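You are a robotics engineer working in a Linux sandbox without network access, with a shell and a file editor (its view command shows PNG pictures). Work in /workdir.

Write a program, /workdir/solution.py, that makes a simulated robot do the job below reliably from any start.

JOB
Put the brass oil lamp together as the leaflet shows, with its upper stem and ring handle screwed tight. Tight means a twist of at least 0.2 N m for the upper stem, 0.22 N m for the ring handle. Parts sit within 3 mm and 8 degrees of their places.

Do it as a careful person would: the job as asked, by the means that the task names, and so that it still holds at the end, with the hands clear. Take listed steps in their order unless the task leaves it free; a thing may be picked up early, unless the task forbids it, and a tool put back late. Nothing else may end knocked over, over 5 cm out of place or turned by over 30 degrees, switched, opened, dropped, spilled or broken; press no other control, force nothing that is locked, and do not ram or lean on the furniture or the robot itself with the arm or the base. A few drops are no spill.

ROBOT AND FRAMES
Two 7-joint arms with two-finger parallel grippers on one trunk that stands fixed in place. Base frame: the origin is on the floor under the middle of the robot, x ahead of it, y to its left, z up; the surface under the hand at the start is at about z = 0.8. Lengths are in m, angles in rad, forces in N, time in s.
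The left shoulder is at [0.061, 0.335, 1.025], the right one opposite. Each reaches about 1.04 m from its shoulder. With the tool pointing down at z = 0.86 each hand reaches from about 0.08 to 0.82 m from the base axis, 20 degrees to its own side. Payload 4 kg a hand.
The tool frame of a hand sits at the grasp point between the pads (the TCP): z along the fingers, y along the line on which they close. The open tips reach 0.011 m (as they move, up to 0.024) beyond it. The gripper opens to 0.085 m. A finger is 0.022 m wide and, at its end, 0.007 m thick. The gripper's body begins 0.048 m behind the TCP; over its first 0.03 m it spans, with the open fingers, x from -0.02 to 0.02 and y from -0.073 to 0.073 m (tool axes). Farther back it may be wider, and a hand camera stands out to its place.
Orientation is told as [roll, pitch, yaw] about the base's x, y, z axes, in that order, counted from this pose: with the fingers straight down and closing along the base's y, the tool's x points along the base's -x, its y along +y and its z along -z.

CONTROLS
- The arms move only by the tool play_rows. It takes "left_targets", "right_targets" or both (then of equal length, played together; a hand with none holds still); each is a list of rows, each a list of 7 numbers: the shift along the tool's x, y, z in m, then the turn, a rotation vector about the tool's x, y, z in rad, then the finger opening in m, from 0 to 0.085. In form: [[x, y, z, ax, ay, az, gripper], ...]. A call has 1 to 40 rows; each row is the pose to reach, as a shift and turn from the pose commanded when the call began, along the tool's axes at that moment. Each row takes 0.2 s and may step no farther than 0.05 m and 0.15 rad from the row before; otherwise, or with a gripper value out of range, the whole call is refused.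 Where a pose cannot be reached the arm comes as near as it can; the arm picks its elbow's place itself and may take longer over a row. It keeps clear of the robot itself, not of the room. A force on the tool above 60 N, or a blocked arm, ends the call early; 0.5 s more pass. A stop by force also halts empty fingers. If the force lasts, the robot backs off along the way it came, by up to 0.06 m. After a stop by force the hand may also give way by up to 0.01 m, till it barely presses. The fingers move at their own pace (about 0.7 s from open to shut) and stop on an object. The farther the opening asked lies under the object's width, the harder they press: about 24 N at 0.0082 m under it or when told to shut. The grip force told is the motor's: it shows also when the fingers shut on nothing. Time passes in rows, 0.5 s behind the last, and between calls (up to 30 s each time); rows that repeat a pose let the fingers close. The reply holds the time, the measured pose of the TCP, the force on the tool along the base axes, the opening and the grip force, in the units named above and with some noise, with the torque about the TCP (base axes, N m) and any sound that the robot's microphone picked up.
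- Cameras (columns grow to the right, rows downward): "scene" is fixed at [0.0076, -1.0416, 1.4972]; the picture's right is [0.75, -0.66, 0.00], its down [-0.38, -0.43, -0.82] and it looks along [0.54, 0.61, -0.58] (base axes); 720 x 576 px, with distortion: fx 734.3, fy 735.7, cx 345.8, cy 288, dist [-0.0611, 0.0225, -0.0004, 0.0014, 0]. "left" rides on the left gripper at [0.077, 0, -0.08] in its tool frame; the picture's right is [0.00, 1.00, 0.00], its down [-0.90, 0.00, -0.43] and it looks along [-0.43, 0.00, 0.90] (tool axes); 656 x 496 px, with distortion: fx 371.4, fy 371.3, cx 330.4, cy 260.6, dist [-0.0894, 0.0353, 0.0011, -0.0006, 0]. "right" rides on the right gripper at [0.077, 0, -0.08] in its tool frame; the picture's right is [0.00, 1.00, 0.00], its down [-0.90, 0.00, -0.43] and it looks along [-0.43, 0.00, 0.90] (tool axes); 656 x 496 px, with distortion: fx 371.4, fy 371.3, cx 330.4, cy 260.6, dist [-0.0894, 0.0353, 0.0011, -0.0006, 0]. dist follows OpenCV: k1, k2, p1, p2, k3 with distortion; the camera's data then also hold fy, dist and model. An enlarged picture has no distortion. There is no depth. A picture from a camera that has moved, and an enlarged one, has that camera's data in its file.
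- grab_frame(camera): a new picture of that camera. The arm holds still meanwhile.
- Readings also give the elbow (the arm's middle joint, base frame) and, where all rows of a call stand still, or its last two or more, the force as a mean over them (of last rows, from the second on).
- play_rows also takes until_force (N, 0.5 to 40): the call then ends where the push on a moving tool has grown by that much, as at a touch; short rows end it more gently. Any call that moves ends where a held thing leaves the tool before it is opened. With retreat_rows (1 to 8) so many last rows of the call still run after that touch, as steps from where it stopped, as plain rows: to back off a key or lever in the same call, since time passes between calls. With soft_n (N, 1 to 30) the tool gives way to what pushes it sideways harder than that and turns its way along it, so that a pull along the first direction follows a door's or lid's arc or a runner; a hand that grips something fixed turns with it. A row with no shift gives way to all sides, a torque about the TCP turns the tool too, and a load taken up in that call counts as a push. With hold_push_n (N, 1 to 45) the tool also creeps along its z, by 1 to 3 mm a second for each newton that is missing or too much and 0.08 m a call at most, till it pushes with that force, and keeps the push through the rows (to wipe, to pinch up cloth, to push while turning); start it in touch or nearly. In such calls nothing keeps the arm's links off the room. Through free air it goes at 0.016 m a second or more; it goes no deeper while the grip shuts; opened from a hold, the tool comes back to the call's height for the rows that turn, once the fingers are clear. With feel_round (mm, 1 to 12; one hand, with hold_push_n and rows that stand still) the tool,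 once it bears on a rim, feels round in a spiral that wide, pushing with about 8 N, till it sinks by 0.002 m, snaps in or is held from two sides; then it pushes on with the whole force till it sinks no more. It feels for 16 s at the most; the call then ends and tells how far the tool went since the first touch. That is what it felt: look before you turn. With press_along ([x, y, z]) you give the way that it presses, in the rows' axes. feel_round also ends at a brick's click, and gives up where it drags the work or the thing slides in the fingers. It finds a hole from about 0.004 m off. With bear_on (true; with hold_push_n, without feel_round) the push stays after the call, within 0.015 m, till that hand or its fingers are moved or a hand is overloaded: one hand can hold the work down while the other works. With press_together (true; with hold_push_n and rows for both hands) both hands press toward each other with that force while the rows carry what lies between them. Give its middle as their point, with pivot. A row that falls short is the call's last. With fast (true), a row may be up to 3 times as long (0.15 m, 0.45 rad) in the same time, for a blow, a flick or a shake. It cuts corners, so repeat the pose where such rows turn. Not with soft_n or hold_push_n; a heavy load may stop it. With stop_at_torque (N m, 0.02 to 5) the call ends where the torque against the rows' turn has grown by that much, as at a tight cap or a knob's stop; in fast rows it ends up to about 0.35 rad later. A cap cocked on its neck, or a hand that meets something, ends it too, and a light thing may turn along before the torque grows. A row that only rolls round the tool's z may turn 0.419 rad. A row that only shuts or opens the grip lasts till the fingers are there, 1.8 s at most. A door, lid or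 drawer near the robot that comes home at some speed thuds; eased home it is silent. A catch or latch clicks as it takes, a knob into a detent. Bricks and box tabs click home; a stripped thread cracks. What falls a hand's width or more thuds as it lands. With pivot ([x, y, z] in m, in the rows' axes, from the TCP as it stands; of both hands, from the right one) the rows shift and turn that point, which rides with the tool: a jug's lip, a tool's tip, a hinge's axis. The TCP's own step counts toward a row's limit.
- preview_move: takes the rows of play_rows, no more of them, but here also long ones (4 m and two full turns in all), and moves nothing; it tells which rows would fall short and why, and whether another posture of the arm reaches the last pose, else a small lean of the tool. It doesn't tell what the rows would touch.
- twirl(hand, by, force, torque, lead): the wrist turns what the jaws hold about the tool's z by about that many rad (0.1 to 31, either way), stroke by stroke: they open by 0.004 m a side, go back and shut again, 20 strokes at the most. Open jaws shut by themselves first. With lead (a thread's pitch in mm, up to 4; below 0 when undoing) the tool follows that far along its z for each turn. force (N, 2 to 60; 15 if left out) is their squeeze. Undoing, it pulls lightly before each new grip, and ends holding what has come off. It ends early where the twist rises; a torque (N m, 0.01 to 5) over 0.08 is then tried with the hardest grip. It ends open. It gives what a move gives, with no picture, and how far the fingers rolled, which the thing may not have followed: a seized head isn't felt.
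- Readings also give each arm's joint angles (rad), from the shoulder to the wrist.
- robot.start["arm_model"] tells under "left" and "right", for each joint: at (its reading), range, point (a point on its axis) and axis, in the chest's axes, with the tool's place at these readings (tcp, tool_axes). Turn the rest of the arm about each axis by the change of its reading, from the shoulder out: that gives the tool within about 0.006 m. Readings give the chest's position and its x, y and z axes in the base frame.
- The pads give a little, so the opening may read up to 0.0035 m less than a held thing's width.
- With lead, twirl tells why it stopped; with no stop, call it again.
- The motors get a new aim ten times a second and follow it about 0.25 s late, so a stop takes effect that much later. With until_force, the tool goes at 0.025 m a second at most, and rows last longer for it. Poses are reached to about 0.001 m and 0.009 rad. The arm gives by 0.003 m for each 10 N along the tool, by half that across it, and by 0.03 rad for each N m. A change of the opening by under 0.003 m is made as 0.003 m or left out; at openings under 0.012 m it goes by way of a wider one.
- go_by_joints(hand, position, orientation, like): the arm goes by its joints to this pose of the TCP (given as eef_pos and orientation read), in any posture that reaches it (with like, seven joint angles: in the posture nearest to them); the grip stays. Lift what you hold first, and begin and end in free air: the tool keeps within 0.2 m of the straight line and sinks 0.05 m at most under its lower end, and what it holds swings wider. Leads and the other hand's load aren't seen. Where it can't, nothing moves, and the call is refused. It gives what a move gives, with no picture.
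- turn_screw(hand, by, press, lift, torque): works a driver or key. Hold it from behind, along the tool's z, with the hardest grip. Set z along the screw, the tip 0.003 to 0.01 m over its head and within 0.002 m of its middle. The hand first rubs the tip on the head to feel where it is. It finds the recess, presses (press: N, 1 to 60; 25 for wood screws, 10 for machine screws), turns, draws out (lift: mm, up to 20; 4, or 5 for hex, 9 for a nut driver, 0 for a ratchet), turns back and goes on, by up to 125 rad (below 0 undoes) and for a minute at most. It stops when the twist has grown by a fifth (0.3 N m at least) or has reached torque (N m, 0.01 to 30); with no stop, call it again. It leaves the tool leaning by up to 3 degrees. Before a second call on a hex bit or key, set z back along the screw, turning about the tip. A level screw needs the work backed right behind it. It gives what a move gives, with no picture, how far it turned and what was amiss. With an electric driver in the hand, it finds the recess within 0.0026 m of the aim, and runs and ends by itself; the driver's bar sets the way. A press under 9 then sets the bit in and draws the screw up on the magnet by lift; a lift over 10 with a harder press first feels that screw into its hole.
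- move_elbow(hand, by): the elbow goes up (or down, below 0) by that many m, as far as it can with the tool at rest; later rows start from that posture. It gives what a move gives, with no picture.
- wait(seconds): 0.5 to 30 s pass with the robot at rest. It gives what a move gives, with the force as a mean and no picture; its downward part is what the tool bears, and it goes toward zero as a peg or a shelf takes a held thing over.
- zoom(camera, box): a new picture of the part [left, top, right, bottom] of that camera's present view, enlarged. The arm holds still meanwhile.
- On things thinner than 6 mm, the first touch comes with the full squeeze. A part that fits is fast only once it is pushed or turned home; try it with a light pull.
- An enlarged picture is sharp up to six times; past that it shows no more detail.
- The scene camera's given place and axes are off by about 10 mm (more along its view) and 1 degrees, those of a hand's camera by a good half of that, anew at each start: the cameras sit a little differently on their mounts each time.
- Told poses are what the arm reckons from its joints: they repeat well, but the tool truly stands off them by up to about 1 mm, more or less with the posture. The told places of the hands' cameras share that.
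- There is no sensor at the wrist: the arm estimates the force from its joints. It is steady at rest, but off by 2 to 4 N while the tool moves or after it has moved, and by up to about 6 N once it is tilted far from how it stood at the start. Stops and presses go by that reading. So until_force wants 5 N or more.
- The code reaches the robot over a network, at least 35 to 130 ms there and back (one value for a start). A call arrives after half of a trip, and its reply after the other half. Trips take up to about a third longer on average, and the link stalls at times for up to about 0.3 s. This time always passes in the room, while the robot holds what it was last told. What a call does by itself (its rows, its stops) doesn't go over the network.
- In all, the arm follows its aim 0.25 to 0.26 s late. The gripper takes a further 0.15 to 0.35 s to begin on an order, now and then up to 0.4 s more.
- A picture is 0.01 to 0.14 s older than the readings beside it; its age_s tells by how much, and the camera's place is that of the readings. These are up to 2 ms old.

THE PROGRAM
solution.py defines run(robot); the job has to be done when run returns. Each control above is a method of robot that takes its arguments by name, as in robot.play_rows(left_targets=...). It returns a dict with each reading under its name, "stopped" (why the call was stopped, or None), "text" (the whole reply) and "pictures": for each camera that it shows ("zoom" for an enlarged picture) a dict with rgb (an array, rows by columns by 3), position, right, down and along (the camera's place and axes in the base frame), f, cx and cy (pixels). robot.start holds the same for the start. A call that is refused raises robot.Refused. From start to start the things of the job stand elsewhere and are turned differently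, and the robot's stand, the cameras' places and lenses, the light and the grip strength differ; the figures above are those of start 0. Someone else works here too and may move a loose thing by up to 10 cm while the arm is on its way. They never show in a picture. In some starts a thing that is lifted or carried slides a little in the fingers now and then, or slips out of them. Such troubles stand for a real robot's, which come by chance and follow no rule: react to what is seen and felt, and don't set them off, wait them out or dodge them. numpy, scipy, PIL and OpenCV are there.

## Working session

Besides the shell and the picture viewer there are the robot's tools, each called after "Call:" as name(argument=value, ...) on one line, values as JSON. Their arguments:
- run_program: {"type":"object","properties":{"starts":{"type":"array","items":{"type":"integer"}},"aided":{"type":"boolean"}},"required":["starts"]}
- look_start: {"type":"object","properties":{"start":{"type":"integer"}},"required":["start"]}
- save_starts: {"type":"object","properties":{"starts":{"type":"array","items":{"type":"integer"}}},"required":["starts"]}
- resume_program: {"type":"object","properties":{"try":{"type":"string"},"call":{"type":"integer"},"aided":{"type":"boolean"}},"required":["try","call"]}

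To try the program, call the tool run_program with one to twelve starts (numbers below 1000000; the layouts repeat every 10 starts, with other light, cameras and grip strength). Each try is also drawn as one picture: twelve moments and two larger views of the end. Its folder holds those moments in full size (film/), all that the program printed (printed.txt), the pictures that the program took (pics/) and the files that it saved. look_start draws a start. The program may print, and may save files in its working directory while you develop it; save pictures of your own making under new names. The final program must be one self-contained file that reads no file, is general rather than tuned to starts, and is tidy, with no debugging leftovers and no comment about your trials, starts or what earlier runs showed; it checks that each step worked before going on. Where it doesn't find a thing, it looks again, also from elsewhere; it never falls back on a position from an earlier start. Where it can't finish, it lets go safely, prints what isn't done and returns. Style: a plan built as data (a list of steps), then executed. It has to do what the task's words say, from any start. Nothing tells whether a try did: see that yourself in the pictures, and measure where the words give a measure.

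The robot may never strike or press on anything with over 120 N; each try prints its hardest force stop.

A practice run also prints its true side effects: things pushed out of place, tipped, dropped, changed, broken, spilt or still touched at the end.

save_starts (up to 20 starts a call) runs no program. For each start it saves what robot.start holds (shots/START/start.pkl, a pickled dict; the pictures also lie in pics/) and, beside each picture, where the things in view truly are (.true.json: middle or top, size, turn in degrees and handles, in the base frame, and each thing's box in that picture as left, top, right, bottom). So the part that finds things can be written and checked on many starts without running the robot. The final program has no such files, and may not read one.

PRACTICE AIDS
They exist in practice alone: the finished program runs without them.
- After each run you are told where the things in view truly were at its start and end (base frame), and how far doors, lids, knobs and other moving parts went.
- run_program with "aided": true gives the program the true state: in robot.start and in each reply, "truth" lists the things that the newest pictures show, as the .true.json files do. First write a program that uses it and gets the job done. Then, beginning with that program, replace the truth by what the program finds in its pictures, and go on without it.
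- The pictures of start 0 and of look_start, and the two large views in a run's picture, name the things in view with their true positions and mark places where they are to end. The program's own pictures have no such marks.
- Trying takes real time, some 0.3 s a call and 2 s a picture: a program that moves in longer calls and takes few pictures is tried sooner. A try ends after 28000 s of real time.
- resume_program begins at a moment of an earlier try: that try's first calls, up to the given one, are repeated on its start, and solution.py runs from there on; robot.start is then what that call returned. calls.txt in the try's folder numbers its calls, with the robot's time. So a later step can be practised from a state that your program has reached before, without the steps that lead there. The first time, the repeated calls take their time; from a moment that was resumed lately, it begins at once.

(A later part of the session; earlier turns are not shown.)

```bash
cd /workdir && cat src/n_handle.py
```

```text
# ---------------------------------------------------------------- measuring parts in the hand and on the lamp

SWELL = 0.3 * MM
IN_HAND = (1.5 * MM, 0.6 * MM, 1.5 * MM, 0.015, 0.1, 0.015)
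SEATED = (1.5 * MM, 1.5 * MM, 1.5 * MM, 0.04, 0.04, 0.05)
SLIDES = np.array([pose(rot(EY * turn), (x, 0, z)) for x, z, turn in itertools.product((-7 * MM, 0, 7 * MM), (0, 8 * MM), (-0.25, 0, 0.25))])


def standing(thing, shift=2.5 * MM, rise=1 * MM):
    """A guess at a thing that can only have shifted and turned on its spot."""
    return Guess(*thing.body, (shift, shift, rise, 1e-4, 1e-4, 0.1 if thing.kind.turns else 1e-4), swell=SWELL)


def twists(thing):
    """Poses to which a standing thing may have been turned."""
    turns = np.arange(0.15, np.pi / thing.kind.turns, 0.15) if thing.kind.turns else ()
    return [thing.T @ spin(side * turn) for turn in turns for side in (1, -1)]


def fit_again(guess, starts, views, others, drifts):
    """The guess, or one fitted from another of these starts that the pictures bear out clearly better."""
    best = guess
    for T in starts if guess.support < 0.5 else ():
        other = replace(guess, T=T)
        fit([other], views, others, (5, 3, 1.5, 0.8), drifts)
        best = other if other.support > max(best.support, guess.support + 0.08) and other.shown.sum() > 0.5 * guess.shown.sum() else best
    return best


def departure(before, thing, after):
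    """How far a thing's surface has gone from one pose to another, at the most."""
    points = thing.kind.shape.cloud(6 * MM)
    if not thing.kind.turns:
        after = after @ spin(-heading(inv(before) @ after))
    return np.linalg.norm(apply(after, points) - apply(before, points), axis=1).max()


def line_up(bench, thing, held, views):
    """Slides the lamp and the second camera to where two views show its larger parts; a thin rod alone is easily mistaken."""
    parts = [part for part in bench.things if part not in bench.loose and part.kind in (FOOT, PAN, FONT, LID, STEM, BAR)]
    guesses = [standing(part, 0.6 * MM, 0.7 * MM) for part in parts]
    others = bench.bodies([thing, *parts]) + fingers_in(views[0])
    _, drift, slid = fit([held, *guesses], views, others, (5, 3, 1.5, 0.8), (0.0, 2 * MM), 2 * MM)
    note("line up", slid / MM, drift / MM, [guess.support for guess in guesses])  # dev
    if any(guess.clear for guess in guesses):
        bench.slide_lamp(slid)
        views[1].T = shifted(views[1].T, -drift)


def sight(bench, arm, host, mouth):
    """Measures with both cameras how the held thing sits in the fingers and where its host stands.

    Gives the larger change, or None if the pictures don't show the thing.
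    """
    thing, stood = arm.load, host.T
    views = [zoom_on(eye, np.r_[thing.corners, mouth + 0.012 * np.r_[np.eye(3), -np.eye(3)]], 4 * MM) for eye in (arm, arm.other)]
    [keep(v, "sight", kind=thing.kind.name, T=thing.T, tool=arm.T, host=host.kind.name, H=host.T, others=[(t.kind.name, t.T) for t in bench.things if t not in (thing, host)]) for v in views]  # dev
    held, drifts = Guess(*thing.body, IN_HAND, arm.T, SWELL), (0.0, 1.5 * MM)
    if host.kind in (FOOT, STEM):
        line_up(bench, thing, held, views)
    lamp, others = standing(host, 1 * MM, 0.7 * MM), bench.bodies([thing, host]) + fingers_in(views[0])
    fit([held, lamp], views, others, (4, 2.5, 1.5, 0.8, 0.5), drifts)
    if min(held.support, lamp.support) < 0.5:
        note("poor sight", held.borne / held.shown, lamp.borne / lamp.shown)  # dev
        held = fit_again(held, arm.T @ SLIDES @ arm.hold, views, [*others, host.body], drifts)
        lamp = fit_again(lamp, twists(host), views, [*others, (held.shape, held.T)], drifts)
        fit([held, lamp], views, others, (2.5, 1.5, 0.8, 0.5), drifts)
    D = inv(arm.T) @ held.T @ inv(thing.T) @ arm.T  # dev
    note("sight", thing.kind.name, held.borne / held.shown, D[:3, 3] / MM, rotvec(D[:3, :3]) / DEG, "lamp", lamp.borne / lamp.shown, (lamp.shown / MM).round(), (lamp.T - host.T)[:3, 3] / MM, heading(lamp.T @ inv(host.T)) / DEG)  # dev
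    if lamp.shown.sum() > 30 * MM and lamp.support < 0.3:
        check_seats(bench, {eye.hand: eye for eye in (arm, arm.other)}, [host])
        raise Trouble(f"the {host.kind.name} is not where it was")
    if not held.clear:
        return None
    stands = lamp.T if lamp.clear else host.T
    change = max(departure(thing.T, thing, held.T), departure(stood, host, stands))
    arm.hold, thing.T = inv(arm.T) @ held.T, held.T
    bench.slide_lamp((stands - host.T)[:3, 3])
    bench.move(host, stands)
    return change


def astray(bench, arms, things, views):
    """Measures the lamp in these views; gives the things that they don't show in their seats, with how much they show of each."""
    hosts, hands = [thing.host for thing in things], [arm.body for arm in arms.values()]
    shown = [thing for thing in dict.fromkeys([*bench.done.values(), *things]) if thing in things or (thing and thing in hosts)]
    bearers = [thing for thing in shown if thing in hosts or thing.kind in (FOOT, FONT, BAR)]

    def fitted():
        guesses = {thing: standing(thing, 0.4 * MM) if thing in bearers else Guess(*thing.body, SEATED, swell=SWELL) for thing in shown}
        slid = fit(list(guesses.values()), views, bench.bodies(shown) + hands, (4, 2.5, 1.5, 0.8), 1.5 * MM, 2.5 * MM)[-1]
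        note("slid", slid / MM)  # dev
        bench.slide_lamp(slid * any(guesses[thing].clear for thing in bearers))
        return guesses

    guesses = fitted()
    for thing in bearers:
        guess = fit_again(guesses[thing], twists(thing), views, bench.bodies([thing]) + hands, 1.5 * MM)
        if guess.clear and departure(thing.T, thing, guess.T) > 3 * MM:
            note("shoved", thing.kind.name, (guess.T - thing.T)[:3, 3] / MM, heading(guess.T @ inv(thing.T)) / DEG)  # dev
            bench.move(thing, guess.T)
            guesses = fitted()
    [keep(v, "check", others=[(t.kind.name, t.T) for t in bench.things], fitted=[(t.kind.name, g.T) for t, g in guesses.items()]) for v in views]  # dev
    doubtful = {}
    for thing, guess in guesses.items():
        off = apply(guess.T, thing.kind.shape.middle) - thing.middle
        note("check", thing.kind.name, guess.borne / guess.shown, (guess.shown / MM).round(), off / MM, rotvec(guess.T[:3, :3] @ thing.T[:3, :3].T) / DEG)  # dev
        if guess.clear and thing in bearers:
            bench.move(thing, guess.T)
        if thing in things and not (guess.clear and (thing in bearers or np.linalg.norm(off[:2]) < 4 * MM) and abs(off[2]) < 2.8 * MM):
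            doubtful[thing] = guess.shown.max()
    return doubtful


def check_seats(bench, arms, needed):
    """Checks that these parts sit on the lamp, and so do the loosely held ones in sight; looks closer where in doubt."""
    things = [thing for thing in bench.things if thing in needed or (thing.host and thing.kind in (WICK, BAR, SHADE))]
    views = [zoom_on(arm, np.concatenate([thing.corners for thing in things]), 15 * MM) for arm in arms.values()]
    sites = {thing: Site(thing.middle, thing.kind.shape.radius + 0.025, [thing.kind])
             for thing, shown in astray(bench, arms, things, views).items() if thing in needed or shown > 45 * MM}
    examine(bench, arms, list(sites.values()))
    for thing, site in sites.items():
        thing.lost = not site.views or bool(astray(bench, arms, [thing], site.views))
    lost = [thing.kind.name for thing in sites if thing.lost]
    if lost:
        raise Trouble(f"not in its seat: {', '.join(lost)}")


# ---------------------------------------------------------------- taking and putting down

def creep(arm, goal, pace, force):
    """Goes straight to a pose by so much a row; tells whether a touch stopped it."""
    return arm.line(goal, pace, until_force=force)


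def withdraw(arm):
    """Draws a hand straight out of a tight place: upward with its load, or else open and the way it came."""
    stance, arm.stance = arm.stance, None
    if stance and arm.load:
        arm.line(shifted(arm.T, (stance.above - arm.T)[2, 3] * UP), 0.008)
    elif stance:
        arm.fingers(stance.opening)
        arm.line(shifted(arm.T, (stance.back - stance.tool)[:3, 3]), 0.012)


def reach_round(bench, arm, thing, stance, eyes, rise):
    """Brings the open fingers round a thing, after a last look at it."""
    if not arm.other.stance:
        make_way(bench, arm.other)
    arm.fingers(stance.opening)
    travel(bench, arm, stance.q_back)
    arm.line(stance.back)
    guess, views = standing(thing, rise=rise), [zoom_on(eye, thing.corners) for eye in eyes]
    [keep(v, "close", kind=thing.kind.name, T=thing.T) for v in views]  # dev
    guess.slack = (*guess.slack[:5], 0.1 if thing.kind.turns or thing.T[2, 2] < 0.99 else 1e-4)
    fit([guess], views, bench.bodies([thing]) + fingers_in(views[0]), (4, 2.5, 1.5, 0.8), (0.0, 1.5 * MM)[:len(views)])
    change, moved = guess.T @ inv(thing.T), departure(thing.T, thing, guess.T)
    note("pick", thing.kind.name, arm.hand, guess.borne / guess.shown, (guess.shown / MM).round(), (apply(change, thing.middle) - thing.middle) / MM, heading(change) / DEG)  # dev
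    if guess.clear:
        bench.move(thing, guess.T)
    elif thing.host:
        check_seats(bench, {eye.hand: eye for eye in eyes}, [thing])
    else:
        thing.lost = True
    if not guess.clear or moved > 6 * MM:
        raise Trouble(f"the {thing.kind.name} is not where it was")
    arm.line(change @ stance.back)
    arm.stance = stance
    if creep(arm, change @ stance.tool, 5 * MM, 12):
        thing.lost = not thing.host
        raise Trouble(f"the fingers met something on the way to the {thing.kind.name}")


def put_straight_down(bench, arm):
    """Lowers what an arm holds till it touches something, and lets go."""
    start = arm.T
    creep(arm, shifted(start, (bench.table - arm.load.corners[:, 2].min()) * UP), 3 * MM, 7)
    arm.load = None
    arm.fingers(arm.gap + 10 * MM)
    arm.line(shifted(arm.T, (start - arm.T)[:3, 3]))


def pick(bench, transfer):
    arm, thing, stance = transfer.arm, transfer.thing, transfer.pick
    bench.tried.append((thing.kind, arm.hand, transfer.hold))
    reach_round(bench, arm, thing, stance, [arm], 0.2 * MM)
    arm.fingers(0)
    note("gripped", arm.gap / MM, transfer.width / MM, arm.read("finger_force"))  # dev
    if abs(arm.gap - transfer.width) > 4.5 * MM:
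        thing.lost = True
        raise Trouble(f"the fingers missed the {thing.kind.name}")
    arm.load, arm.hold = thing, inv(stance.tool) @ stance.part
    arm.origin, gap = arm.T @ arm.hold, arm.gap
    withdraw(arm)
    if abs(arm.gap - gap) > 1.8 * MM:
        thing.lost = True
        put_straight_down(bench, arm)
        raise Trouble(f"the {thing.kind.name} has slid in the fingers")


def let_go(arm):
    arm.load = None
    withdraw(arm)


def carry(bench, arm, stance):
    make_way(bench, arm.other)
    travel(bench, arm, stance.q_above)
    arm.line(stance.above)


def set_down(bench, arm, stance):
    """Carries the held thing to a place on the table, lowers it till it rests there and lets go."""
    carry(bench, arm, stance)
    arm.stance = stance
    creep(arm, shifted(stance.part @ inv(arm.hold), -1 * MM * UP), 2 * MM, 7)
    arm.load.T = stance.part
    let_go(arm)


def stance_with_load(bench, arm, goal):
    """The best way to put down at a goal what an arm holds, as it holds it; or None."""
    return Stances(bench, arm, arm.load, goal, inv(arm.hold)[None], [arm.gap]).best(0)


# ---------------------------------------------------------------- sliding a part into its seat

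def poor_sight(tools):
    """A cost for tool poses whose camera looks upward, or along the line on which the other hand's camera looks."""
    along = tools[..., :3, :3] @ unit(-CAMERA[:3, 3])
    return ramp(np.abs(along[..., 1]), 0.65, 0.9) + 0.6 * ramp(along[..., 2], -0.1, 0.3)


def showing_pose(bench, arm, mouth):
    """The nearest free pose beside the present one at which the held thing does not hide mouth from the hand's camera."""
    own = np.r_[apply(arm.hold, arm.load.kind.shape.cloud(3 * MM)), finger_shape(round(arm.gap / MM)).cloud(3 * MM)]
    ways = spin(np.arange(12) * np.pi / 6)[:, :3, 0]
    space = Space(bench, arm)
    for T in shifted(arm.T, np.concatenate([[np.zeros(3)], *(ways * r for r in np.arange(0.01, 0.09, 0.006))])):
        local = apply(inv(T), mouth) - CAMERA[:3, 3]
        if angle_between(own - CAMERA[:3, 3], local).min() * np.linalg.norm(local) > 11 * MM:
            path = arm.chain.follow(arm.q, between(arm.T, T, 0.015))
            if path is not None and space.room(path).min() > 5 * MM:
                return T
    return arm.T


def feel_for_mouth(arm):
    """Has a part that bears on the rim of its seat feel round for the way in; tells whether it sank."""
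    height = arm.T[2, 3]
    arm.play(np.zeros((2, 6)), hold_push_n=5, feel_round=3, press_along=(-arm.T[2, :3]).tolist())
    note("felt", (arm.T[2, 3] - height) / MM)  # dev
    return arm.T[2, 3] < height - 2 * MM


def slide_in(arm, stance, tool, depth, short):
    """Lowers the held part by depth towards the tool pose at which it is seated, stopping short of it; tells whether it went in."""
    arm.line(shifted(tool, (depth + 10 * MM) * UP), 0.01)
    arm.stance = stance
    arm.line(shifted(tool, (depth + 4 * MM) * UP), 2 * MM)
    note("over", (arm.T - tool)[:3, 3] / MM - (0, 0, depth / MM + 4))  # dev
    touched = creep(arm, shifted(tool, max(depth - 8 * MM, short) * UP), 1 * MM, 6)
    note("entry", touched, (arm.T - tool)[:3, 3] / MM - (0, 0, depth / MM))  # dev
    if touched and arm.load.kind is SHADE:
        keep(arm.other.zoom(arm.load.T[:3, 3], 0.03), "watch")  # dev
        touched = not feel_for_mouth(arm)
        tool = shifted(tool, (arm.T - tool)[:3, 3] * (1, 1, 0))
    if not touched and (arm.T - tool)[2, 3] > short + 1 * MM:
        touched = creep(arm, shifted(tool, short * UP), 3 * MM if depth > 20 * MM else 1 * MM, 10)
        note("slide", touched, (arm.T - tool)[:3, 3] / MM)  # dev
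    keep(arm.other.zoom(arm.load.middle, 0.04), "watch")  # dev
    return not touched or (arm.T - tool)[2, 3] < min(short + 4 * MM, depth - 4 * MM)


# ---------------------------------------------------------------- screwing

PITCH, THREAD_TURNS = 1.25 * MM, 4.0


@dataclass
class Brace:
    """How the free hand holds the lamp from the side.

    grips: (place in mm, width in mm, heading from which the hand comes in degrees).
    """
    kind: Kind
    grips: list


@dataclass
class Thread:
    """How a part is screwed. Lengths are in mm, twists in N m.

    width: what the pads hold; span: what the open fingers turn round; height: the TCP's over the part's underside;
    pace: the roll in each row while the part runs free.
    """
    width: float
    span: float
    height: float
    pace: float
    least_twist: float
    most_twist: float
    brace: Brace


class Winder:
    """A hand that stands over a threaded part with its open fingers round it, and follows it down to its seat."""

    def __init__(self, arm, thing, thread, seat):
        self.arm, self.thing, self.thread = arm, thing, thread
        self.axis, self.lowest = arm.T[:2, 3], seat[2] + thread.height * MM

    @property
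    def turns_left(self):
        return THREAD_TURNS - self.thing.wound

    def stroke(self, grip, by, pace, limit):
        """Grips, rolls clockwise (or back, if by is below 0) and opens again; tells whether a twist of limit stopped the roll."""
        arm = self.arm
        if arm.roll_left < min(by + 0.4, np.pi - 0.3):
            arm.roll(-np.pi, 0.4)
            arm.line(pose(arm.T[:3, :3], (*self.axis, self.lowest + PITCH * max(self.turns_left, 0))))
        arm.fingers(grip)
        if abs(arm.gap - self.thread.width * MM) > 4.5 * MM:
            raise Trouble("the fingers have lost the part that they turn")
        start = arm.T
        stopped = arm.roll(min(by, arm.roll_left - 0.4), pace, stop_at_torque=limit)
        turned = angle_between(start[:3, 0], arm.T[:3, 0])
        self.thing.wound += np.sign(by) * turned / (2 * np.pi)
        if turned > 2.4:
            self.axis = (start + arm.T)[:2, 3] / 2
        moment, gap, force, z = arm.read("moment")[2], arm.gap, arm.read("finger_force"), arm.T[2, 3]  # dev
        arm.fingers(arm.stance.opening)
        note("wring", by, limit, stopped, turned, "twist", moment - arm.read("moment")[2], self.axis / MM, (z - self.lowest) / MM, "wound", self.thing.wound, gap / MM, force)  # dev
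        spy(arm)  # dev
        return stopped

    def ease(self):
        """Undoes the part by a quarter turn if it has been wound home before."""
        if self.turns_left < 0.3:
            self.thing.wound = THREAD_TURNS
            self.stroke(0.0, -np.pi / 2, 0.04, 2 * self.thread.most_twist)

    def holds(self, twist):
        """Gives a short turn with the hardest grip; tells whether the part stood up to this twist."""
        return self.stroke(0.0, 0.6, 0.03, twist)

    def tighten(self):
        """Turns a seated part as tight as the pads can without harm; tells whether that is well over what is needed."""
        enough, most = self.thread.least_twist + 0.05, self.thread.most_twist
        return self.holds(enough) and (self.holds(most) or (self.turns_left < -0.15 and self.holds(enough)))

    def wind_home(self):
        """Turns the part by half turns with a light grip till it seats, then tightens it; tells whether it got tight.

        The arm's estimate of the twist wanders, so a stop counts only near the thread's end or if it comes again and again.
        """
        thread, stalls = self.thread, 0
        for _ in range(24):
            before = self.turns_left
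            stopped = self.stroke((thread.width - 3) * MM, np.pi, thread.pace, thread.least_twist + 0.05)
            stalls = stalls + 1 if before - self.turns_left < 0.05 else 0
            if (self.turns_left < (0.2 if stopped else -0.1) or stalls > 2) and self.tighten():
                return True
        return False


def bracing(bench, arm, brace, winding):
    """The best stance in which an arm can brace the lamp clear of a hand that rolls at the pose winding, or None."""
    thing, rows = bench.part(brace.kind), []
    for (place, width, side), tilt in itertools.product(brace.grips, (-45, -60, -75, 70, 80, 90, 100)):
        tips = tool_pose(np.multiply(place, MM), side * DEG + np.pi * (tilt > 0), tilt * DEG)
        rows.append((tips @ pose(p=(6 * MM - fingertip(width * MM)) * UP), width * MM, abs(abs(tilt) - 90) / 90 + abs(side) / 300))
    holds = Holds(*map(np.array, zip(*rows)), look_alikes(thing.kind)).fitting(thing.kind)
    swept = np.concatenate([apply(winding @ turn, hand_corners(0.055)) for turn in spin(np.arange(72) * 5 * DEG)])
    holds = holds[hand_room(thing.T @ holds.poses, 0.04, swept) > 8 * MM]
    stances = Stances(bench, arm, thing, Goal(thing.T @ holds.turns, 0.0), holds.poses, holds.widths + 3 * MM)
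    found = [replace(stance, cost=stance.cost + cost) for n, cost in enumerate(holds.costs) if (stance := stances.best(n))]
    return min(found, key=lambda stance: stance.cost, default=None)


def hold_still(bench, arm, brace):
    """Has a hand hold a part of the lamp so that it neither rattles nor turns along; tells whether there was a way to."""
    stance = bracing(bench, arm, brace, arm.other.T)
    note("steady", stance and (stance.cost, stance.tool[:3, 2], stance.tool[2, 0], stance.opening))  # dev
    if stance:
        reach_round(bench, arm, bench.part(brace.kind), stance, [arm], 0.2 * MM)
        arm.fingers(0)
        note("braced", arm.gap / MM, arm.read("finger_force"), arm.read("force"))  # dev
    return bool(stance)


def bar_skew(bench):
    """By how much the bar is turned from the nearest two of the font's arms."""
    return wrap(4 * heading(bench.part(BAR).T @ inv(bench.part(FONT).T))) / 4


def line_up_bar(bench, arm):
    """Has the hand that holds the bar turn it in line with the font's arms."""
    bar, start = bench.part(BAR), arm.T
    note("skew", bar_skew(bench) / DEG)  # dev
    turns = spin(np.linspace(0, -bar_skew(bench), 2 + int(abs(bar_skew(bench)) / 0.03))[1:])
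    arm.rows(bar.T @ turns @ inv(bar.T) @ start, until_force=8)
    bench.move(bar, bar.T @ spin(heading(arm.T @ inv(start))))
```

```bash
cd /workdir && cat src/l_moves.py src/m_look.py src/o_place.py src/g_arm.py
```

```text
# ---------------------------------------------------------------- getting about and choosing where to look from

OUTLOOKS = tool_pose((0, 0, 0), *np.reshape(np.meshgrid(np.arange(16) * np.pi / 8,
                                                       np.array([-50, -30, -10, 15, 35, 55, 75]) * DEG), (2, -1)))
CLEAR_OF_FINGERS = unit((0, -0.2, 1))


def find_way(space, q):
    """Takes an arm round everything to a posture's tool pose, by a new way whenever it strays; tells whether there was one."""
    arm, goal = space.arm, space.arm.chain.forward(q[None])[0][0]
    for _ in range(4):
        route = space.route(arm.q, q)
        if route is None:
            break
        if all(go_evenly(arm, node) for node in route[1:]) or len(between(arm.T, goal, 0.015)) == 1:
            return True
    return False


def travel(bench, arm, q):
    """Takes an arm to a posture; one that it fails to get to is shunned from then on."""
    try:
        if not find_way(Space(bench, arm), q):
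            raise Trouble("there is no free way for the arm")
    except Trouble as trouble:
        arm.shunned += [] if isinstance(trouble, Slip) else [q]
        raise


def make_way(bench, arm):
    if effort(arm.q, arm.rest) > 0.25:
        travel(bench, arm, arm.rest)


def posture_for(arm, tool):
    """An easy posture near the present one that reaches a pose, or None."""
    (q,), (costs,) = arm.chain.postures(tool[None])
    best = np.argmin(costs + 0.15 * effort(q, arm.q))
    path = arm.chain.follow(q[best], [tool]) if np.isfinite(costs[best]) else None
    return None if path is None else path[-1]


def vantages(bench, arm, centre, radius, distances, worth, without=(), haste=0.35):
    """Free postures in which an arm's camera sees the ball about centre, the best first.

    worth gives a cost for each direction from there to the camera.
    """
    cameras = OUTLOOKS @ CAMERA
    towards, points = -cameras[:, :3, :3] @ CLEAR_OF_FINGERS, bench.cloud([*without, arm.load], 6 * MM) - centre
    along = points @ towards.T
    in_the_way = (along > radius) & (along < max(distances)) & ((points ** 2).sum(1)[:, None] - along ** 2 < (0.8 * radius) ** 2)
    cost = worth(towards) + 3 * np.minimum(in_the_way.sum(0) * (3 * MM / radius) ** 2, 1)
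    tools = np.concatenate([shifted(OUTLOOKS, centre + distance * towards - cameras[:, :3, 3]) for distance in distances])
    q, strain = arm.chain.postures(tools)
    cost = np.concatenate([cost + 0.3 * n for n in range(len(distances))])
    cost += 12 * np.maximum((centre[1] - tools[:, 1, 3]) * SIDE[arm.hand], 0)
    total = strain + haste * effort(q, arm.q) + cost[:, None]
    space = Space(bench, arm)
    for k in np.argsort(total.min(1))[:min(40, np.isfinite(total.min(1)).sum())]:
        path = arm.chain.follow(q[k, total[k].argmin()], tools[k:k + 1])
        if path is not None and space.room(path)[0] > Space.MARGIN:
            yield path[0]


def look_from(bench, arm, postures):
    """Goes to the first of these postures to which there is a free way; tells whether there was one."""
    space = Space(bench, arm)
    return any(find_way(space, q) for q in itertools.islice(postures, 5))


def choose_rest(bench, arm, spot):
    """Has an arm wait from now on at its own side, where its camera watches the lamp at this spot."""
    wanted = unit((-0.3, SIDE[arm.hand], 0.55))
    places = vantages(bench, arm, spot + 0.18 * UP, 0.03, (0.38, 0.42), lambda towards: 4 * angle_between(towards, wanted),
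                      [bench.part(FOOT)], haste=0.0)
    arm.rest = next(places, arm.rest)


# ---------------------------------------------------------------- the survey, and close looks at single parts

SURVEY = ((0.52, 0.42, 0, 35), (0.69, 0.40, -25, 30), (0.70, 0.22, 0, 30), (0.61, 0.03, -25, 27),
          (0.50, 0.02, 45, 35), (0.55, 0.20, 80, 15), (0.45, 0.20, 0, 55), (0.56, 0.30, -70, 20))
SURVEY_HEIGHT, PARKED = 0.33, (0.40, 0.45, 0.36)


def survey_poses(bench, arm):
    side = SIDE[arm.hand]
    return [tool_pose((x, y * side, bench.table + SURVEY_HEIGHT), yaw * side * DEG, tilt * DEG) for x, y, yaw, tilt in SURVEY]


def survey(bench, arms):
    """Pictures the table in pairs from many sides, sets the cameras by that and maps what stands there."""
    for arm in arms.values():
        parked = tool_pose(np.multiply(PARKED, (1, SIDE[arm.hand], 1)) + bench.table * UP, 0, 25 * DEG)
        arm.line(shifted(arm.T, (parked - arm.T)[:3, 3] * (0, 0, 1)), 0.04)
        arm.rest = posture_for(arm, parked)
    firsts, seconds = [], []
    for arm in arms.values():
        make_way(bench, arm.other)
        for tool in survey_poses(bench, arm):
            q = posture_for(arm, tool)
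            if q is not None:
                go_evenly(arm, q)
                firsts.append(arm.frame())
                arm.line(arm.T @ pose(p=0.04 * SIDE[arm.hand] * EY), 0.04)
                seconds.append(arm.frame())
                keep(firsts[-1], "survey"), keep(seconds[-1], "survey")  # dev
    bench.table = calibrate(arms, firsts, bench.table)
    for arm in arms.values():
        balance(arm, firsts, bench.table)
    clouds = [stereo_points(a, arms[b.hand].correct(b)) for a, b in zip(firsts, seconds)]
    bench.mats, bench.edge = find_mats(firsts, bench.table), find_edge(clouds, bench.table)
    relief = find_relief(firsts, clouds, bench.table)
    bench.clutter = clutter_points(bench, relief)
    take_stock(bench, arms, firsts, 4)
    bench.clutter = clutter_points(bench, relief)


def search(bench, arms, lost):
    """Pictures the table anew, strikes off what no longer lies where it did, and looks for all that is missing."""
    wide = []
    for arm in sorted(arms.values(), key=lambda arm: -effort(arm.q, arm.rest)):
        get_ready(bench, arm)
        for tool in survey_poses(bench, arm):
            postures = (posture_for(arm, shifted(tool, rise * UP)) for rise in (0.0, 0.05))
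            if look_from(bench, arm, (q for q in postures if q is not None and Space(bench, arm).room(q[None])[0] > Space.MARGIN)):
                wide.append(arm.frame())
                keep(wide[-1], "wide")  # dev
    for thing in bench.loose:
        thing.lost = thing not in [arm.load for arm in arms.values()] and brassiness(thing, wide) < 0.45
        note("brassiness", thing.kind.name, brassiness(thing, wide))  # dev
    bench.drop_lost()
    take_stock(bench, arms, wide, 4, [site_of(thing) for thing in lost if thing.host])


def site_of(thing):
    return Site(thing.middle, max(0.05, thing.kind.shape.radius + 0.012), [thing.kind])


def find_again(bench, arms, thing):
    """Looks afresh at a thing that may have rolled or toppled."""
    bench.things.remove(thing)
    take_stock(bench, arms, [], 2, [site_of(thing)])


def brassiness(thing, views):
    """How much like brass these views show the place of a thing."""
    points = apply(thing.T, thing.kind.shape.cloud(3 * MM))
    samples = [view.brass[tuple(uv[view.inside(uv)].astype(int).T[::-1])] for view in views for uv in [view.project(points)[0]]]
    brass, shown = np.concatenate(samples).sum(0) + 255.0
    return brass / shown


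def get_ready(bench, arm):
    """Clears the way and the sight for an arm that is to look about."""
    make_way(bench, arm.other)
    if not arm.load:
        arm.fingers(WIDE_OPEN)


def take_stock(bench, arms, wide, rounds, hints=()):
    """Has close looks where wide pictures hint at missing parts, and notes those that are there."""
    seen = []
    for _ in range(rounds):
        sites = [next((old for old in seen if np.linalg.norm(old.centre - site.centre) < 8 * MM and site.kinds[0] in old.kinds), site)
                 for site in find_sites(bench, wide, bench.missing)]
        sites = [site for site in (*hints, *sites) if site not in seen or (site.verdict[2] > 0.3 and len(site.views) < 6)]
        sites = sites[:len(bench.missing) + 1]
        note("sites", len(sites), [k.name for k in bench.missing])  # dev
        examine(bench, arms, sites)
        seen = accept(bench, sites + [site for site in seen if site not in sites])
        if not bench.missing or not sites:
            break


def shows(bench, arm, point, radius):
    """Whether a hand's camera has the ball about a point in its picture, clear of the fingers and of tall things."""
    camera = arm.T @ CAMERA
    x = apply(inv(camera), point)
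    fingers = apply(inv(CAMERA), finger_shape(round(arm.gap / MM)).cloud(4 * MM))
    tall = bench.clutter[np.linalg.norm(bench.clutter - point, axis=1) > 2 * radius + 0.03]
    in_the_way = cKDTree(np.linspace(point, camera[:3, 3], 40)).query(tall, distance_upper_bound=0.02)[0] < 0.6 * radius
    return ((np.abs(x[:2]) + radius < x[2] * np.array([0.85, 0.62])).all() and in_the_way.sum() < 6
            and angle_between(fingers, x).min() * x[2] > radius)


def examine(bench, arms, sites):
    """Takes close pictures of each site from sides that are new to it."""
    def novelty(site, towards):
        return np.min([angle_between(towards, view.eye - site.centre) for view in site.views] + [towards[..., 0] + 9], 0)

    middle = np.mean([T[1, 3] for _, T in bench.mats] or [0.0])
    wanted = {site: max(3, len(site.views) + 2) for site in sites}
    for arm in sorted(arms.values(), key=lambda arm: -effort(arm.q, arm.rest)):
        own = [site for site in sites if (site.centre[1] > middle) == (arm.hand == "left")]
        while own := [site for site in own if len(site.views) < wanted[site]]:
            seed = min(own, key=lambda site: (len(site.views), np.linalg.norm(site.centre - np.mean([s.centre for s in own], 0))))
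            had = len(seed.views)
            get_ready(bench, arm)
            look_from(bench, arm, vantages(
                bench, arm, seed.centre, 0.04, (0.33, 0.38, 0.28) if len(own) > 2 else (0.26, 0.32, 0.38),
                lambda towards: 2 * np.abs(towards[:, 2] - 0.72) + 4 * ramp(novelty(seed, towards), 65 * DEG, 15 * DEG)))
            for site in own:
                towards = unit((arm.T @ CAMERA)[:3, 3] - site.centre)
                if shows(bench, arm, site.centre, min(0.5 * site.radius, 0.04)) and novelty(site, towards) > 22 * DEG:
                    site.views.append(arm.zoom(site.centre, site.radius))
                    keep(site.views[-1], "site", centre=site.centre, radius=site.radius, kinds=[k.name for k in site.kinds])  # dev
            own = [site for site in own if site is not seed or len(site.views) > had]


def zoom_on(arm, points, border=8 * MM):
    """An enlarged picture that holds these points."""
    centre = (points.min(0) + points.max(0)) / 2
    return arm.zoom(centre, 1.1 * np.linalg.norm(points - centre, axis=1).max() + border)


def grounded(bench, kind, R, middle):
    """The pose in which a part so turned rests on the table or mat with its middle over a point."""
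    T = pose(R, middle - R @ kind.shape.middle)
    low = apply(T, kind.shape.vertices)
    return shifted(T, UP * (bench.ground(low, 0.0) - low[:, 2]).max())


# ---------------------------------------------------------------- room on the table

RING_TOP, FOOT_ROOM = 0.285, 0.075
YAWS = spin(np.arange(24) * np.pi / 12)


def lamp_spot(bench, arms):
    """A place for the foot on the bare table, near enough for a hand to come straight down on the lamp's top.

    Where the foot stands now will do if that is nearly as good as any.
    """
    y, back = (g.ravel() for g in np.meshgrid(np.arange(-0.16, 0.161, 0.005), np.arange(0.075, 0.26, 0.005)))
    spots = np.c_[np.polyval(bench.edge, y) + back, y, np.full(len(y), bench.table)]
    away = np.linalg.norm(spots - bench.part(FOOT).T[:3, 3], axis=1)
    cost = np.min([arm.chain.postures(tool_pose(spots + RING_TOP * UP, 0, 0))[1].min(1) for arm in arms.values()], 0)
    cost += 0.6 * ramp(back, 0.11, 0.075) + 2 * np.abs(y - bench.part(FOOT).T[1, 3]) - 0.2 * (away < 4 * MM)
    cost[bench.ground(spots, FOOT.shape.high[0] + 5 * MM) > bench.table] = np.inf
    if len(bench.clutter):
        cost += 5 * ramp(cKDTree(bench.clutter[:, :2]).query(spots[:, :2])[0], 0.2, 0.08) ** 2
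    for thing in bench.things:
        if thing.kind is not FOOT:
            room = reach_of(thing, spots)
            cost += 0.6 * (room < FOOT_ROOM) + 0.15 * ramp(room, FOOT_ROOM + 0.03, FOOT_ROOM)
    if np.isinf(cost.min()):
        raise Trouble("the table has no free place for the foot within reach")
    return spots[cost.argmin()]


def reach_of(thing, spots):
    """How near a thing comes to each of these spots, seen from above."""
    return cKDTree(apply(thing.T, thing.kind.shape.cloud(3 * MM))[:, :2]).query(spots[..., :2])[0]


def free_spots(bench, thing, count=4):
    """Level places with room round them where a thing can be put for a while, each with its cost."""
    radius, grid = thing.kind.shape.radius, field_points(0.015).reshape(-1, 2)
    spots = np.c_[grid, bench.ground(np.c_[grid, grid[:, 0]], radius + 3 * MM)]
    points = np.concatenate([bench.clutter] + [apply(T, shape.cloud(6 * MM)) for shape, T in bench.bodies([thing])[len(bench.mats):]])
    room = np.minimum(cKDTree(points[:, :2]).query(grid)[0], np.linalg.norm(grid - bench.spot[:2], axis=1) - FOOT_ROOM - 0.01) - radius
    inside = spots[:, 0] - np.polyval(bench.edge, spots[:, 1]) - radius
    cost = 2 * ramp(room, 0.07, 0.005) ** 2 + ramp(inside, 0.08, 0.02) + 3 * np.abs(spots[:, 0] - 0.58) + np.linalg.norm(spots - thing.middle, axis=1)
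    level = spots[:, 2] == bench.ground(spots, -min(radius + 3 * MM, 0.04))
    cost[(room < 0.005) | (inside < 0.02) | (np.abs(spots[:, 1]) > 0.42) | (spots[:, 0] > 0.8) | ~level] = np.inf
    for _ in range(count):
        if np.isfinite(cost.min()):
            spot = spots[cost.argmin()]
            yield spot, cost.min()
            cost[np.linalg.norm(spots - spot, axis=1) < 0.08] = np.inf


def table_goals(bench, thing):
    """Free places on the table for a thing, with the poses in which it can rest there; the more upright the better."""
    kind = thing.kind
    for spot, cost in free_spots(bench, thing):
        lying = [grounded(bench, kind, R @ turn[:3, :3], spot) for R in resting(kind)[kind is WICK:]
                 for turn in look_alikes(kind, 1)[:None if kind.turns and abs(R[2, 2]) < 0.99 else 1]]
        poses = np.concatenate([pose(p=spot) @ YAWS @ pose(p=-spot) @ T for T in lying])
        poses = poses[bench.above_ground(poses, kind.shape.vertices) > -1 * MM]
        yield Goal(poses, 0.03, lambda tools, costs=cost + 3 * angle_between(poses[:, :3, 2], UP): costs)


# ---------------------------------------------------------------- one arm of the robot

class Trouble(Exception):
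    """A move or a check went wrong."""


class Slip(Trouble):
    """The held thing has left the fingers."""


class Refusal(Trouble):
    """The robot would not do as it was told, and has not moved."""


TOOL_DOWN = np.diag([-1.0, 1.0, -1.0])
LOST_HOLD = "left the tool"


def tool_pose(p, yaw, tilt):
    """The tool leaning toward the heading yaw by tilt, with its camera on the upper side."""
    R = spin(np.add(yaw, np.pi))[..., :3, :3] @ TOOL_DOWN @ rot(np.multiply.outer(tilt, EY))
    return pose(R, p)


def between(A, B, step, turn=0.12):
    """Evenly spaced poses on the straight way from A to B, without A."""
    shift, twist = B[:3, 3] - A[:3, 3], rotvec(B[:3, :3] @ A[:3, :3].T)
    count = int(max(1, np.ceil(np.linalg.norm(shift) / step), np.ceil(np.linalg.norm(twist) / turn)))
    share = np.arange(1, count + 1)[:, None] / count
    return pose(rot(share * twist) @ A[:3, :3], A[:3, 3] + share * shift)


class Arm:
    def __init__(self, robot, hand, readings):
        self.robot, self.hand, self.readings = robot, hand, readings
        chest = pose(np.array(readings["chest axes"]).T, readings["chest position"])
        self.chain = Chain(readings["arm_model"][hand], chest, SIDE[hand])
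        self.lens = {key: readings["pictures"][hand][key] for key in ("f", "cx", "cy", "dist")}
        self.mount, self.camera_offset, self.offset = np.eye(4), np.zeros(3), np.zeros(3)
        self.grip, self.gain = WIDE_OPEN, np.ones(3, np.float32)
        self.trail, self.shunned = [], []
        self.load = self.hold = self.origin = self.stance = self.other = self.rest = None

    def read(self, name):
        return np.array(self.readings[f"{self.hand}_{name}"])

    @property
    def told(self):
        return pose(Rotation.from_euler("xyz", self.read("orientation")).as_matrix() @ TOOL_DOWN, self.read("eef_pos"))

    @property
    def T(self):
        return shifted(self.told, self.offset)

    @property
    def q(self):
        return self.read("joint angles")

    @property
    def gap(self):
        return float(self.read("finger_gap"))

    @property
    def body(self):
        return finger_shape(round(self.gap / MM), None), self.T

    @property
    def roll_left(self):
        """How far the last joint can still roll the tool clockwise."""
        return self.chain.limit[6, 1] - self.q[6] * np.sign(self.chain.axes[6] @ self.chain.home[:3, 2])

    def call(self, control, **arguments):
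        """Uses a control, and checks that nothing has stopped it but what was asked to."""
        try:
            reply = getattr(self.robot, control)(**arguments)
        except self.robot.Refused as refusal:
            raise Refusal(f"{control} was refused: {refusal}") from None
        self.readings.update({key: value for key, value in reply.items() if key != "pictures"})
        stopped, thing = reply.get("stopped") or "", self.load
        if thing:
            thing.T = self.T @ self.hold
            if LOST_HOLD in stopped or (self.gap < 2 * MM and thing.kind is not SHADE):
                self.load, thing.lost = None, True
                raise Slip(f"the {thing.kind.name} slipped out of the fingers")
        if stopped and LOST_HOLD not in stopped and not {"until_force", "stop_at_torque", "feel_round"} & set(arguments):
            raise Trouble(f"the {self.hand} arm was stopped: {stopped}")
        return reply

    def play(self, steps, **options):
        """Plays rows of shifts and turns; tells whether a touch or a twist ended them."""
        rows = np.c_[steps, np.full(len(steps), self.grip)].tolist()
        stopped = self.call("play_rows", **{f"{self.hand}_targets": rows}, **options)["stopped"]
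        return bool(stopped) and LOST_HOLD not in stopped

    def rows(self, tools, **options):
        """Takes the tool through these poses; tells whether a touch stopped it."""
        for first in range(0, len(tools), 40):
            D = inv(tools[first - 1] if first else self.T) @ tools[first:first + 40]
            if self.play(np.c_[D[:, :3, 3], rotvec(D[:, :3, :3])], **options):
                return True
        if np.linalg.norm((tools[-1] - self.T)[:3, 3]) > 12 * MM:
            raise Trouble(f"the {self.hand} arm fell short")
        return False

    def line(self, goal, step=0.02, **options):
        return self.rows(between(self.T, goal, step), **options)

    def roll(self, by, step, **options):
        """Turns the tool about its own axis; tells whether a twist stopped it."""
        angles = np.linspace(0, by, 1 + int(np.ceil(abs(by) / step)))[1:]
        return self.play(np.outer(angles, (0, 0, 0, 0, 0, 1)), **options)

    def fingers(self, opening):
        opening = float(np.clip(opening, 0, WIDE_OPEN))
        if opening != self.grip:
            self.grip = opening
            self.play(np.zeros((1, 6)))
            if self.readings["stopped"]:
                self.play(np.zeros((1, 6)))

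    def swing_to(self, q):
        """Goes by the joints to this posture."""
        T = self.chain.forward(q[None])[0][0]
        angles = Rotation.from_matrix(T[:3, :3] @ TOOL_DOWN).as_euler("xyz")
        self.call("go_by_joints", hand=self.hand, position=T[:3, 3].tolist(), orientation=angles.tolist(), like=q.tolist())

    def correct(self, view):
        view.T = shifted(view.told @ self.mount, self.camera_offset + self.offset)
        view.tool, view.gain = shifted(view.told_tool, self.offset), self.gain
        return view

    def frame(self):
        picture = self.call("grab_frame", camera=self.hand)["pictures"][self.hand]
        return self.correct(View(picture, self.hand, self.gap, self.told))

    def zoom(self, centre, radius):
        """An enlarged picture of the ball about centre."""
        lens, size = self.lens, np.array([656, 496])
        x = apply(inv(self.T @ CAMERA @ self.mount), centre)
        uv = x[:2] / max(x[2], 0.03)
        spread = min(uv @ uv, 1.5)
        uv = uv * (1 + lens["dist"][0] * spread + lens["dist"][1] * spread ** 2) * lens["f"] + (lens["cx"], lens["cy"])
        half = np.clip(lens["f"] * radius / max(x[2], 0.03), 41, 248) * size / size[1]
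        uv = np.clip(uv, half, size - half)
        box = np.r_[uv - half, uv + half].round().astype(int).tolist()
        picture = self.call("zoom", camera=self.hand, box=box)["pictures"]["zoom"]
        return self.correct(View(picture, self.hand, self.gap, self.told))
```

```bash
cd /workdir && cat tmp/t68.py tmp/t66.py tmp/t41.py tmp/all.sh tmp/ed.py
```

```text
from dev import *
import dev
run,name,kind=sys.argv[1:4]
b,arms=state(run,name)
t=[t for t in b.things if kind in t.kind.name][0]
a=arms['right']
def show(holds,label):
    t0=time.time()
    T=as_resting(t)
    st=Stances(b,a,t,Goal(T@holds.turns,0.035),holds.poses,holds.widths)
    ok=[]
    for n in np.nonzero(np.isfinite(st.bound))[0]:
        s=st.best(n)
        if s: ok.append((s.cost+holds.costs[n],n,s))
    print(label,len(holds.poses),np.isfinite(st.bound).sum(),len(ok),'%.0fs'%(time.time()-t0))
    for c,n,s in sorted(ok,key=lambda o:o[0])[:6]:
        z=s.tool[:3,2]
        print('   %.2f hold %.2f w%.0f tilt %.0f az %.0f camz %.2f yz %.2f'%(c,holds.costs[n],holds.widths[n]*1000,np.degrees(np.arccos(-z[2])),np.degrees(np.arctan2(z[1],z[0])),s.tool[2,0],s.tool[2,1]),(s.tool[:3,3]*1000).round())
show(grasps(t.kind,True),'grasps')
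show(pinches(t),'pinches')
show(pinches(t,60),'pinches60')
from dev import *
import dev
run,name,kind=sys.argv[1:4]
b,arms=state(run,name)
t=[t for t in b.things if kind in t.kind.name][0]
c=t.middle
print(t.kind.name,c,t.T[:3,2])
P=b.clutter
xs=np.arange(-12,13)*0.01;ys=np.arange(16,-17,-1)*0.01
own=apply(t.T,t.kind.shape.cloud(.003))
print('     '+' '.join('%2d'%round((c[0]+x)*100) for x in xs))
for y in ys:
    row=[]
    for x in xs:
        m=(np.abs(P[:,0]-c[0]-x)<=.005)&(np.abs(P[:,1]-c[1]-y)<=.005)
        o=((np.abs(own[:,0]-c[0]-x)<=.005)&(np.abs(own[:,1]-c[1]-y)<=.005)).any()
        row.append('##' if o else '%2d'%round((P[m,2].max()-b.table)*100) if m.any() else ' .')
    print('%4d'%round((c[1]+y)*100),' '.join(row))
"""planner-only run from a saved state of batch 036: t41 CHECKPOINT pattern starts..."""
from tmp.sim import *
import tmp.sim as S
dev.Recorder=Sim;Sim.count=0
for s in sys.argv[3:]:
    f=glob.glob(f'runs/{s if "_" in s else "036_start"+s}/state_*_{sys.argv[1]}.pkl')
    if not f: continue
    b,arms=ready(*restore(sorted(f)[-1],None));res,t=go(b,arms)
    print(s,res,'cpu %.0f'%t,'setbacks',sum(l.startswith('SETB') for l in LOG),flush=True)
    print('\n'.join('   '+l for l in LOG if any(p in l for p in sys.argv[2].split('|'))))
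#!/bin/bash
cd /workdir; export OMP_NUM_THREADS=1 OPENBLAS_NUM_THREADS=1
(python3 -m tmp.sim ${1:-01234} $3 > tmp/a.txt 2>&1 & python3 -m tmp.sim ${2:-56789} $3 > tmp/b.txt 2>&1; wait); cat tmp/a.txt tmp/b.txt
def sub(path, a, b):
    path = "/workdir/src/" + path + ".py"
    s = open(path).read()
    assert s.count(a) == 1, (path, s.count(a), a)
    open(path, "w").write(s.replace(a, b))
def cut(path, first, upto, new):
    """replace from the text `first` up to (not including) `upto` (None = the end)"""
    path = "/workdir/src/" + path + ".py"
    s = open(path).read()
    assert s.count(first) == 1, (path, s.count(first), first)
    i = s.index(first); j = len(s) if upto is None else s.index(upto, i + 1)
    open(path, "w").write(s[:i] + new + s[j:])
```

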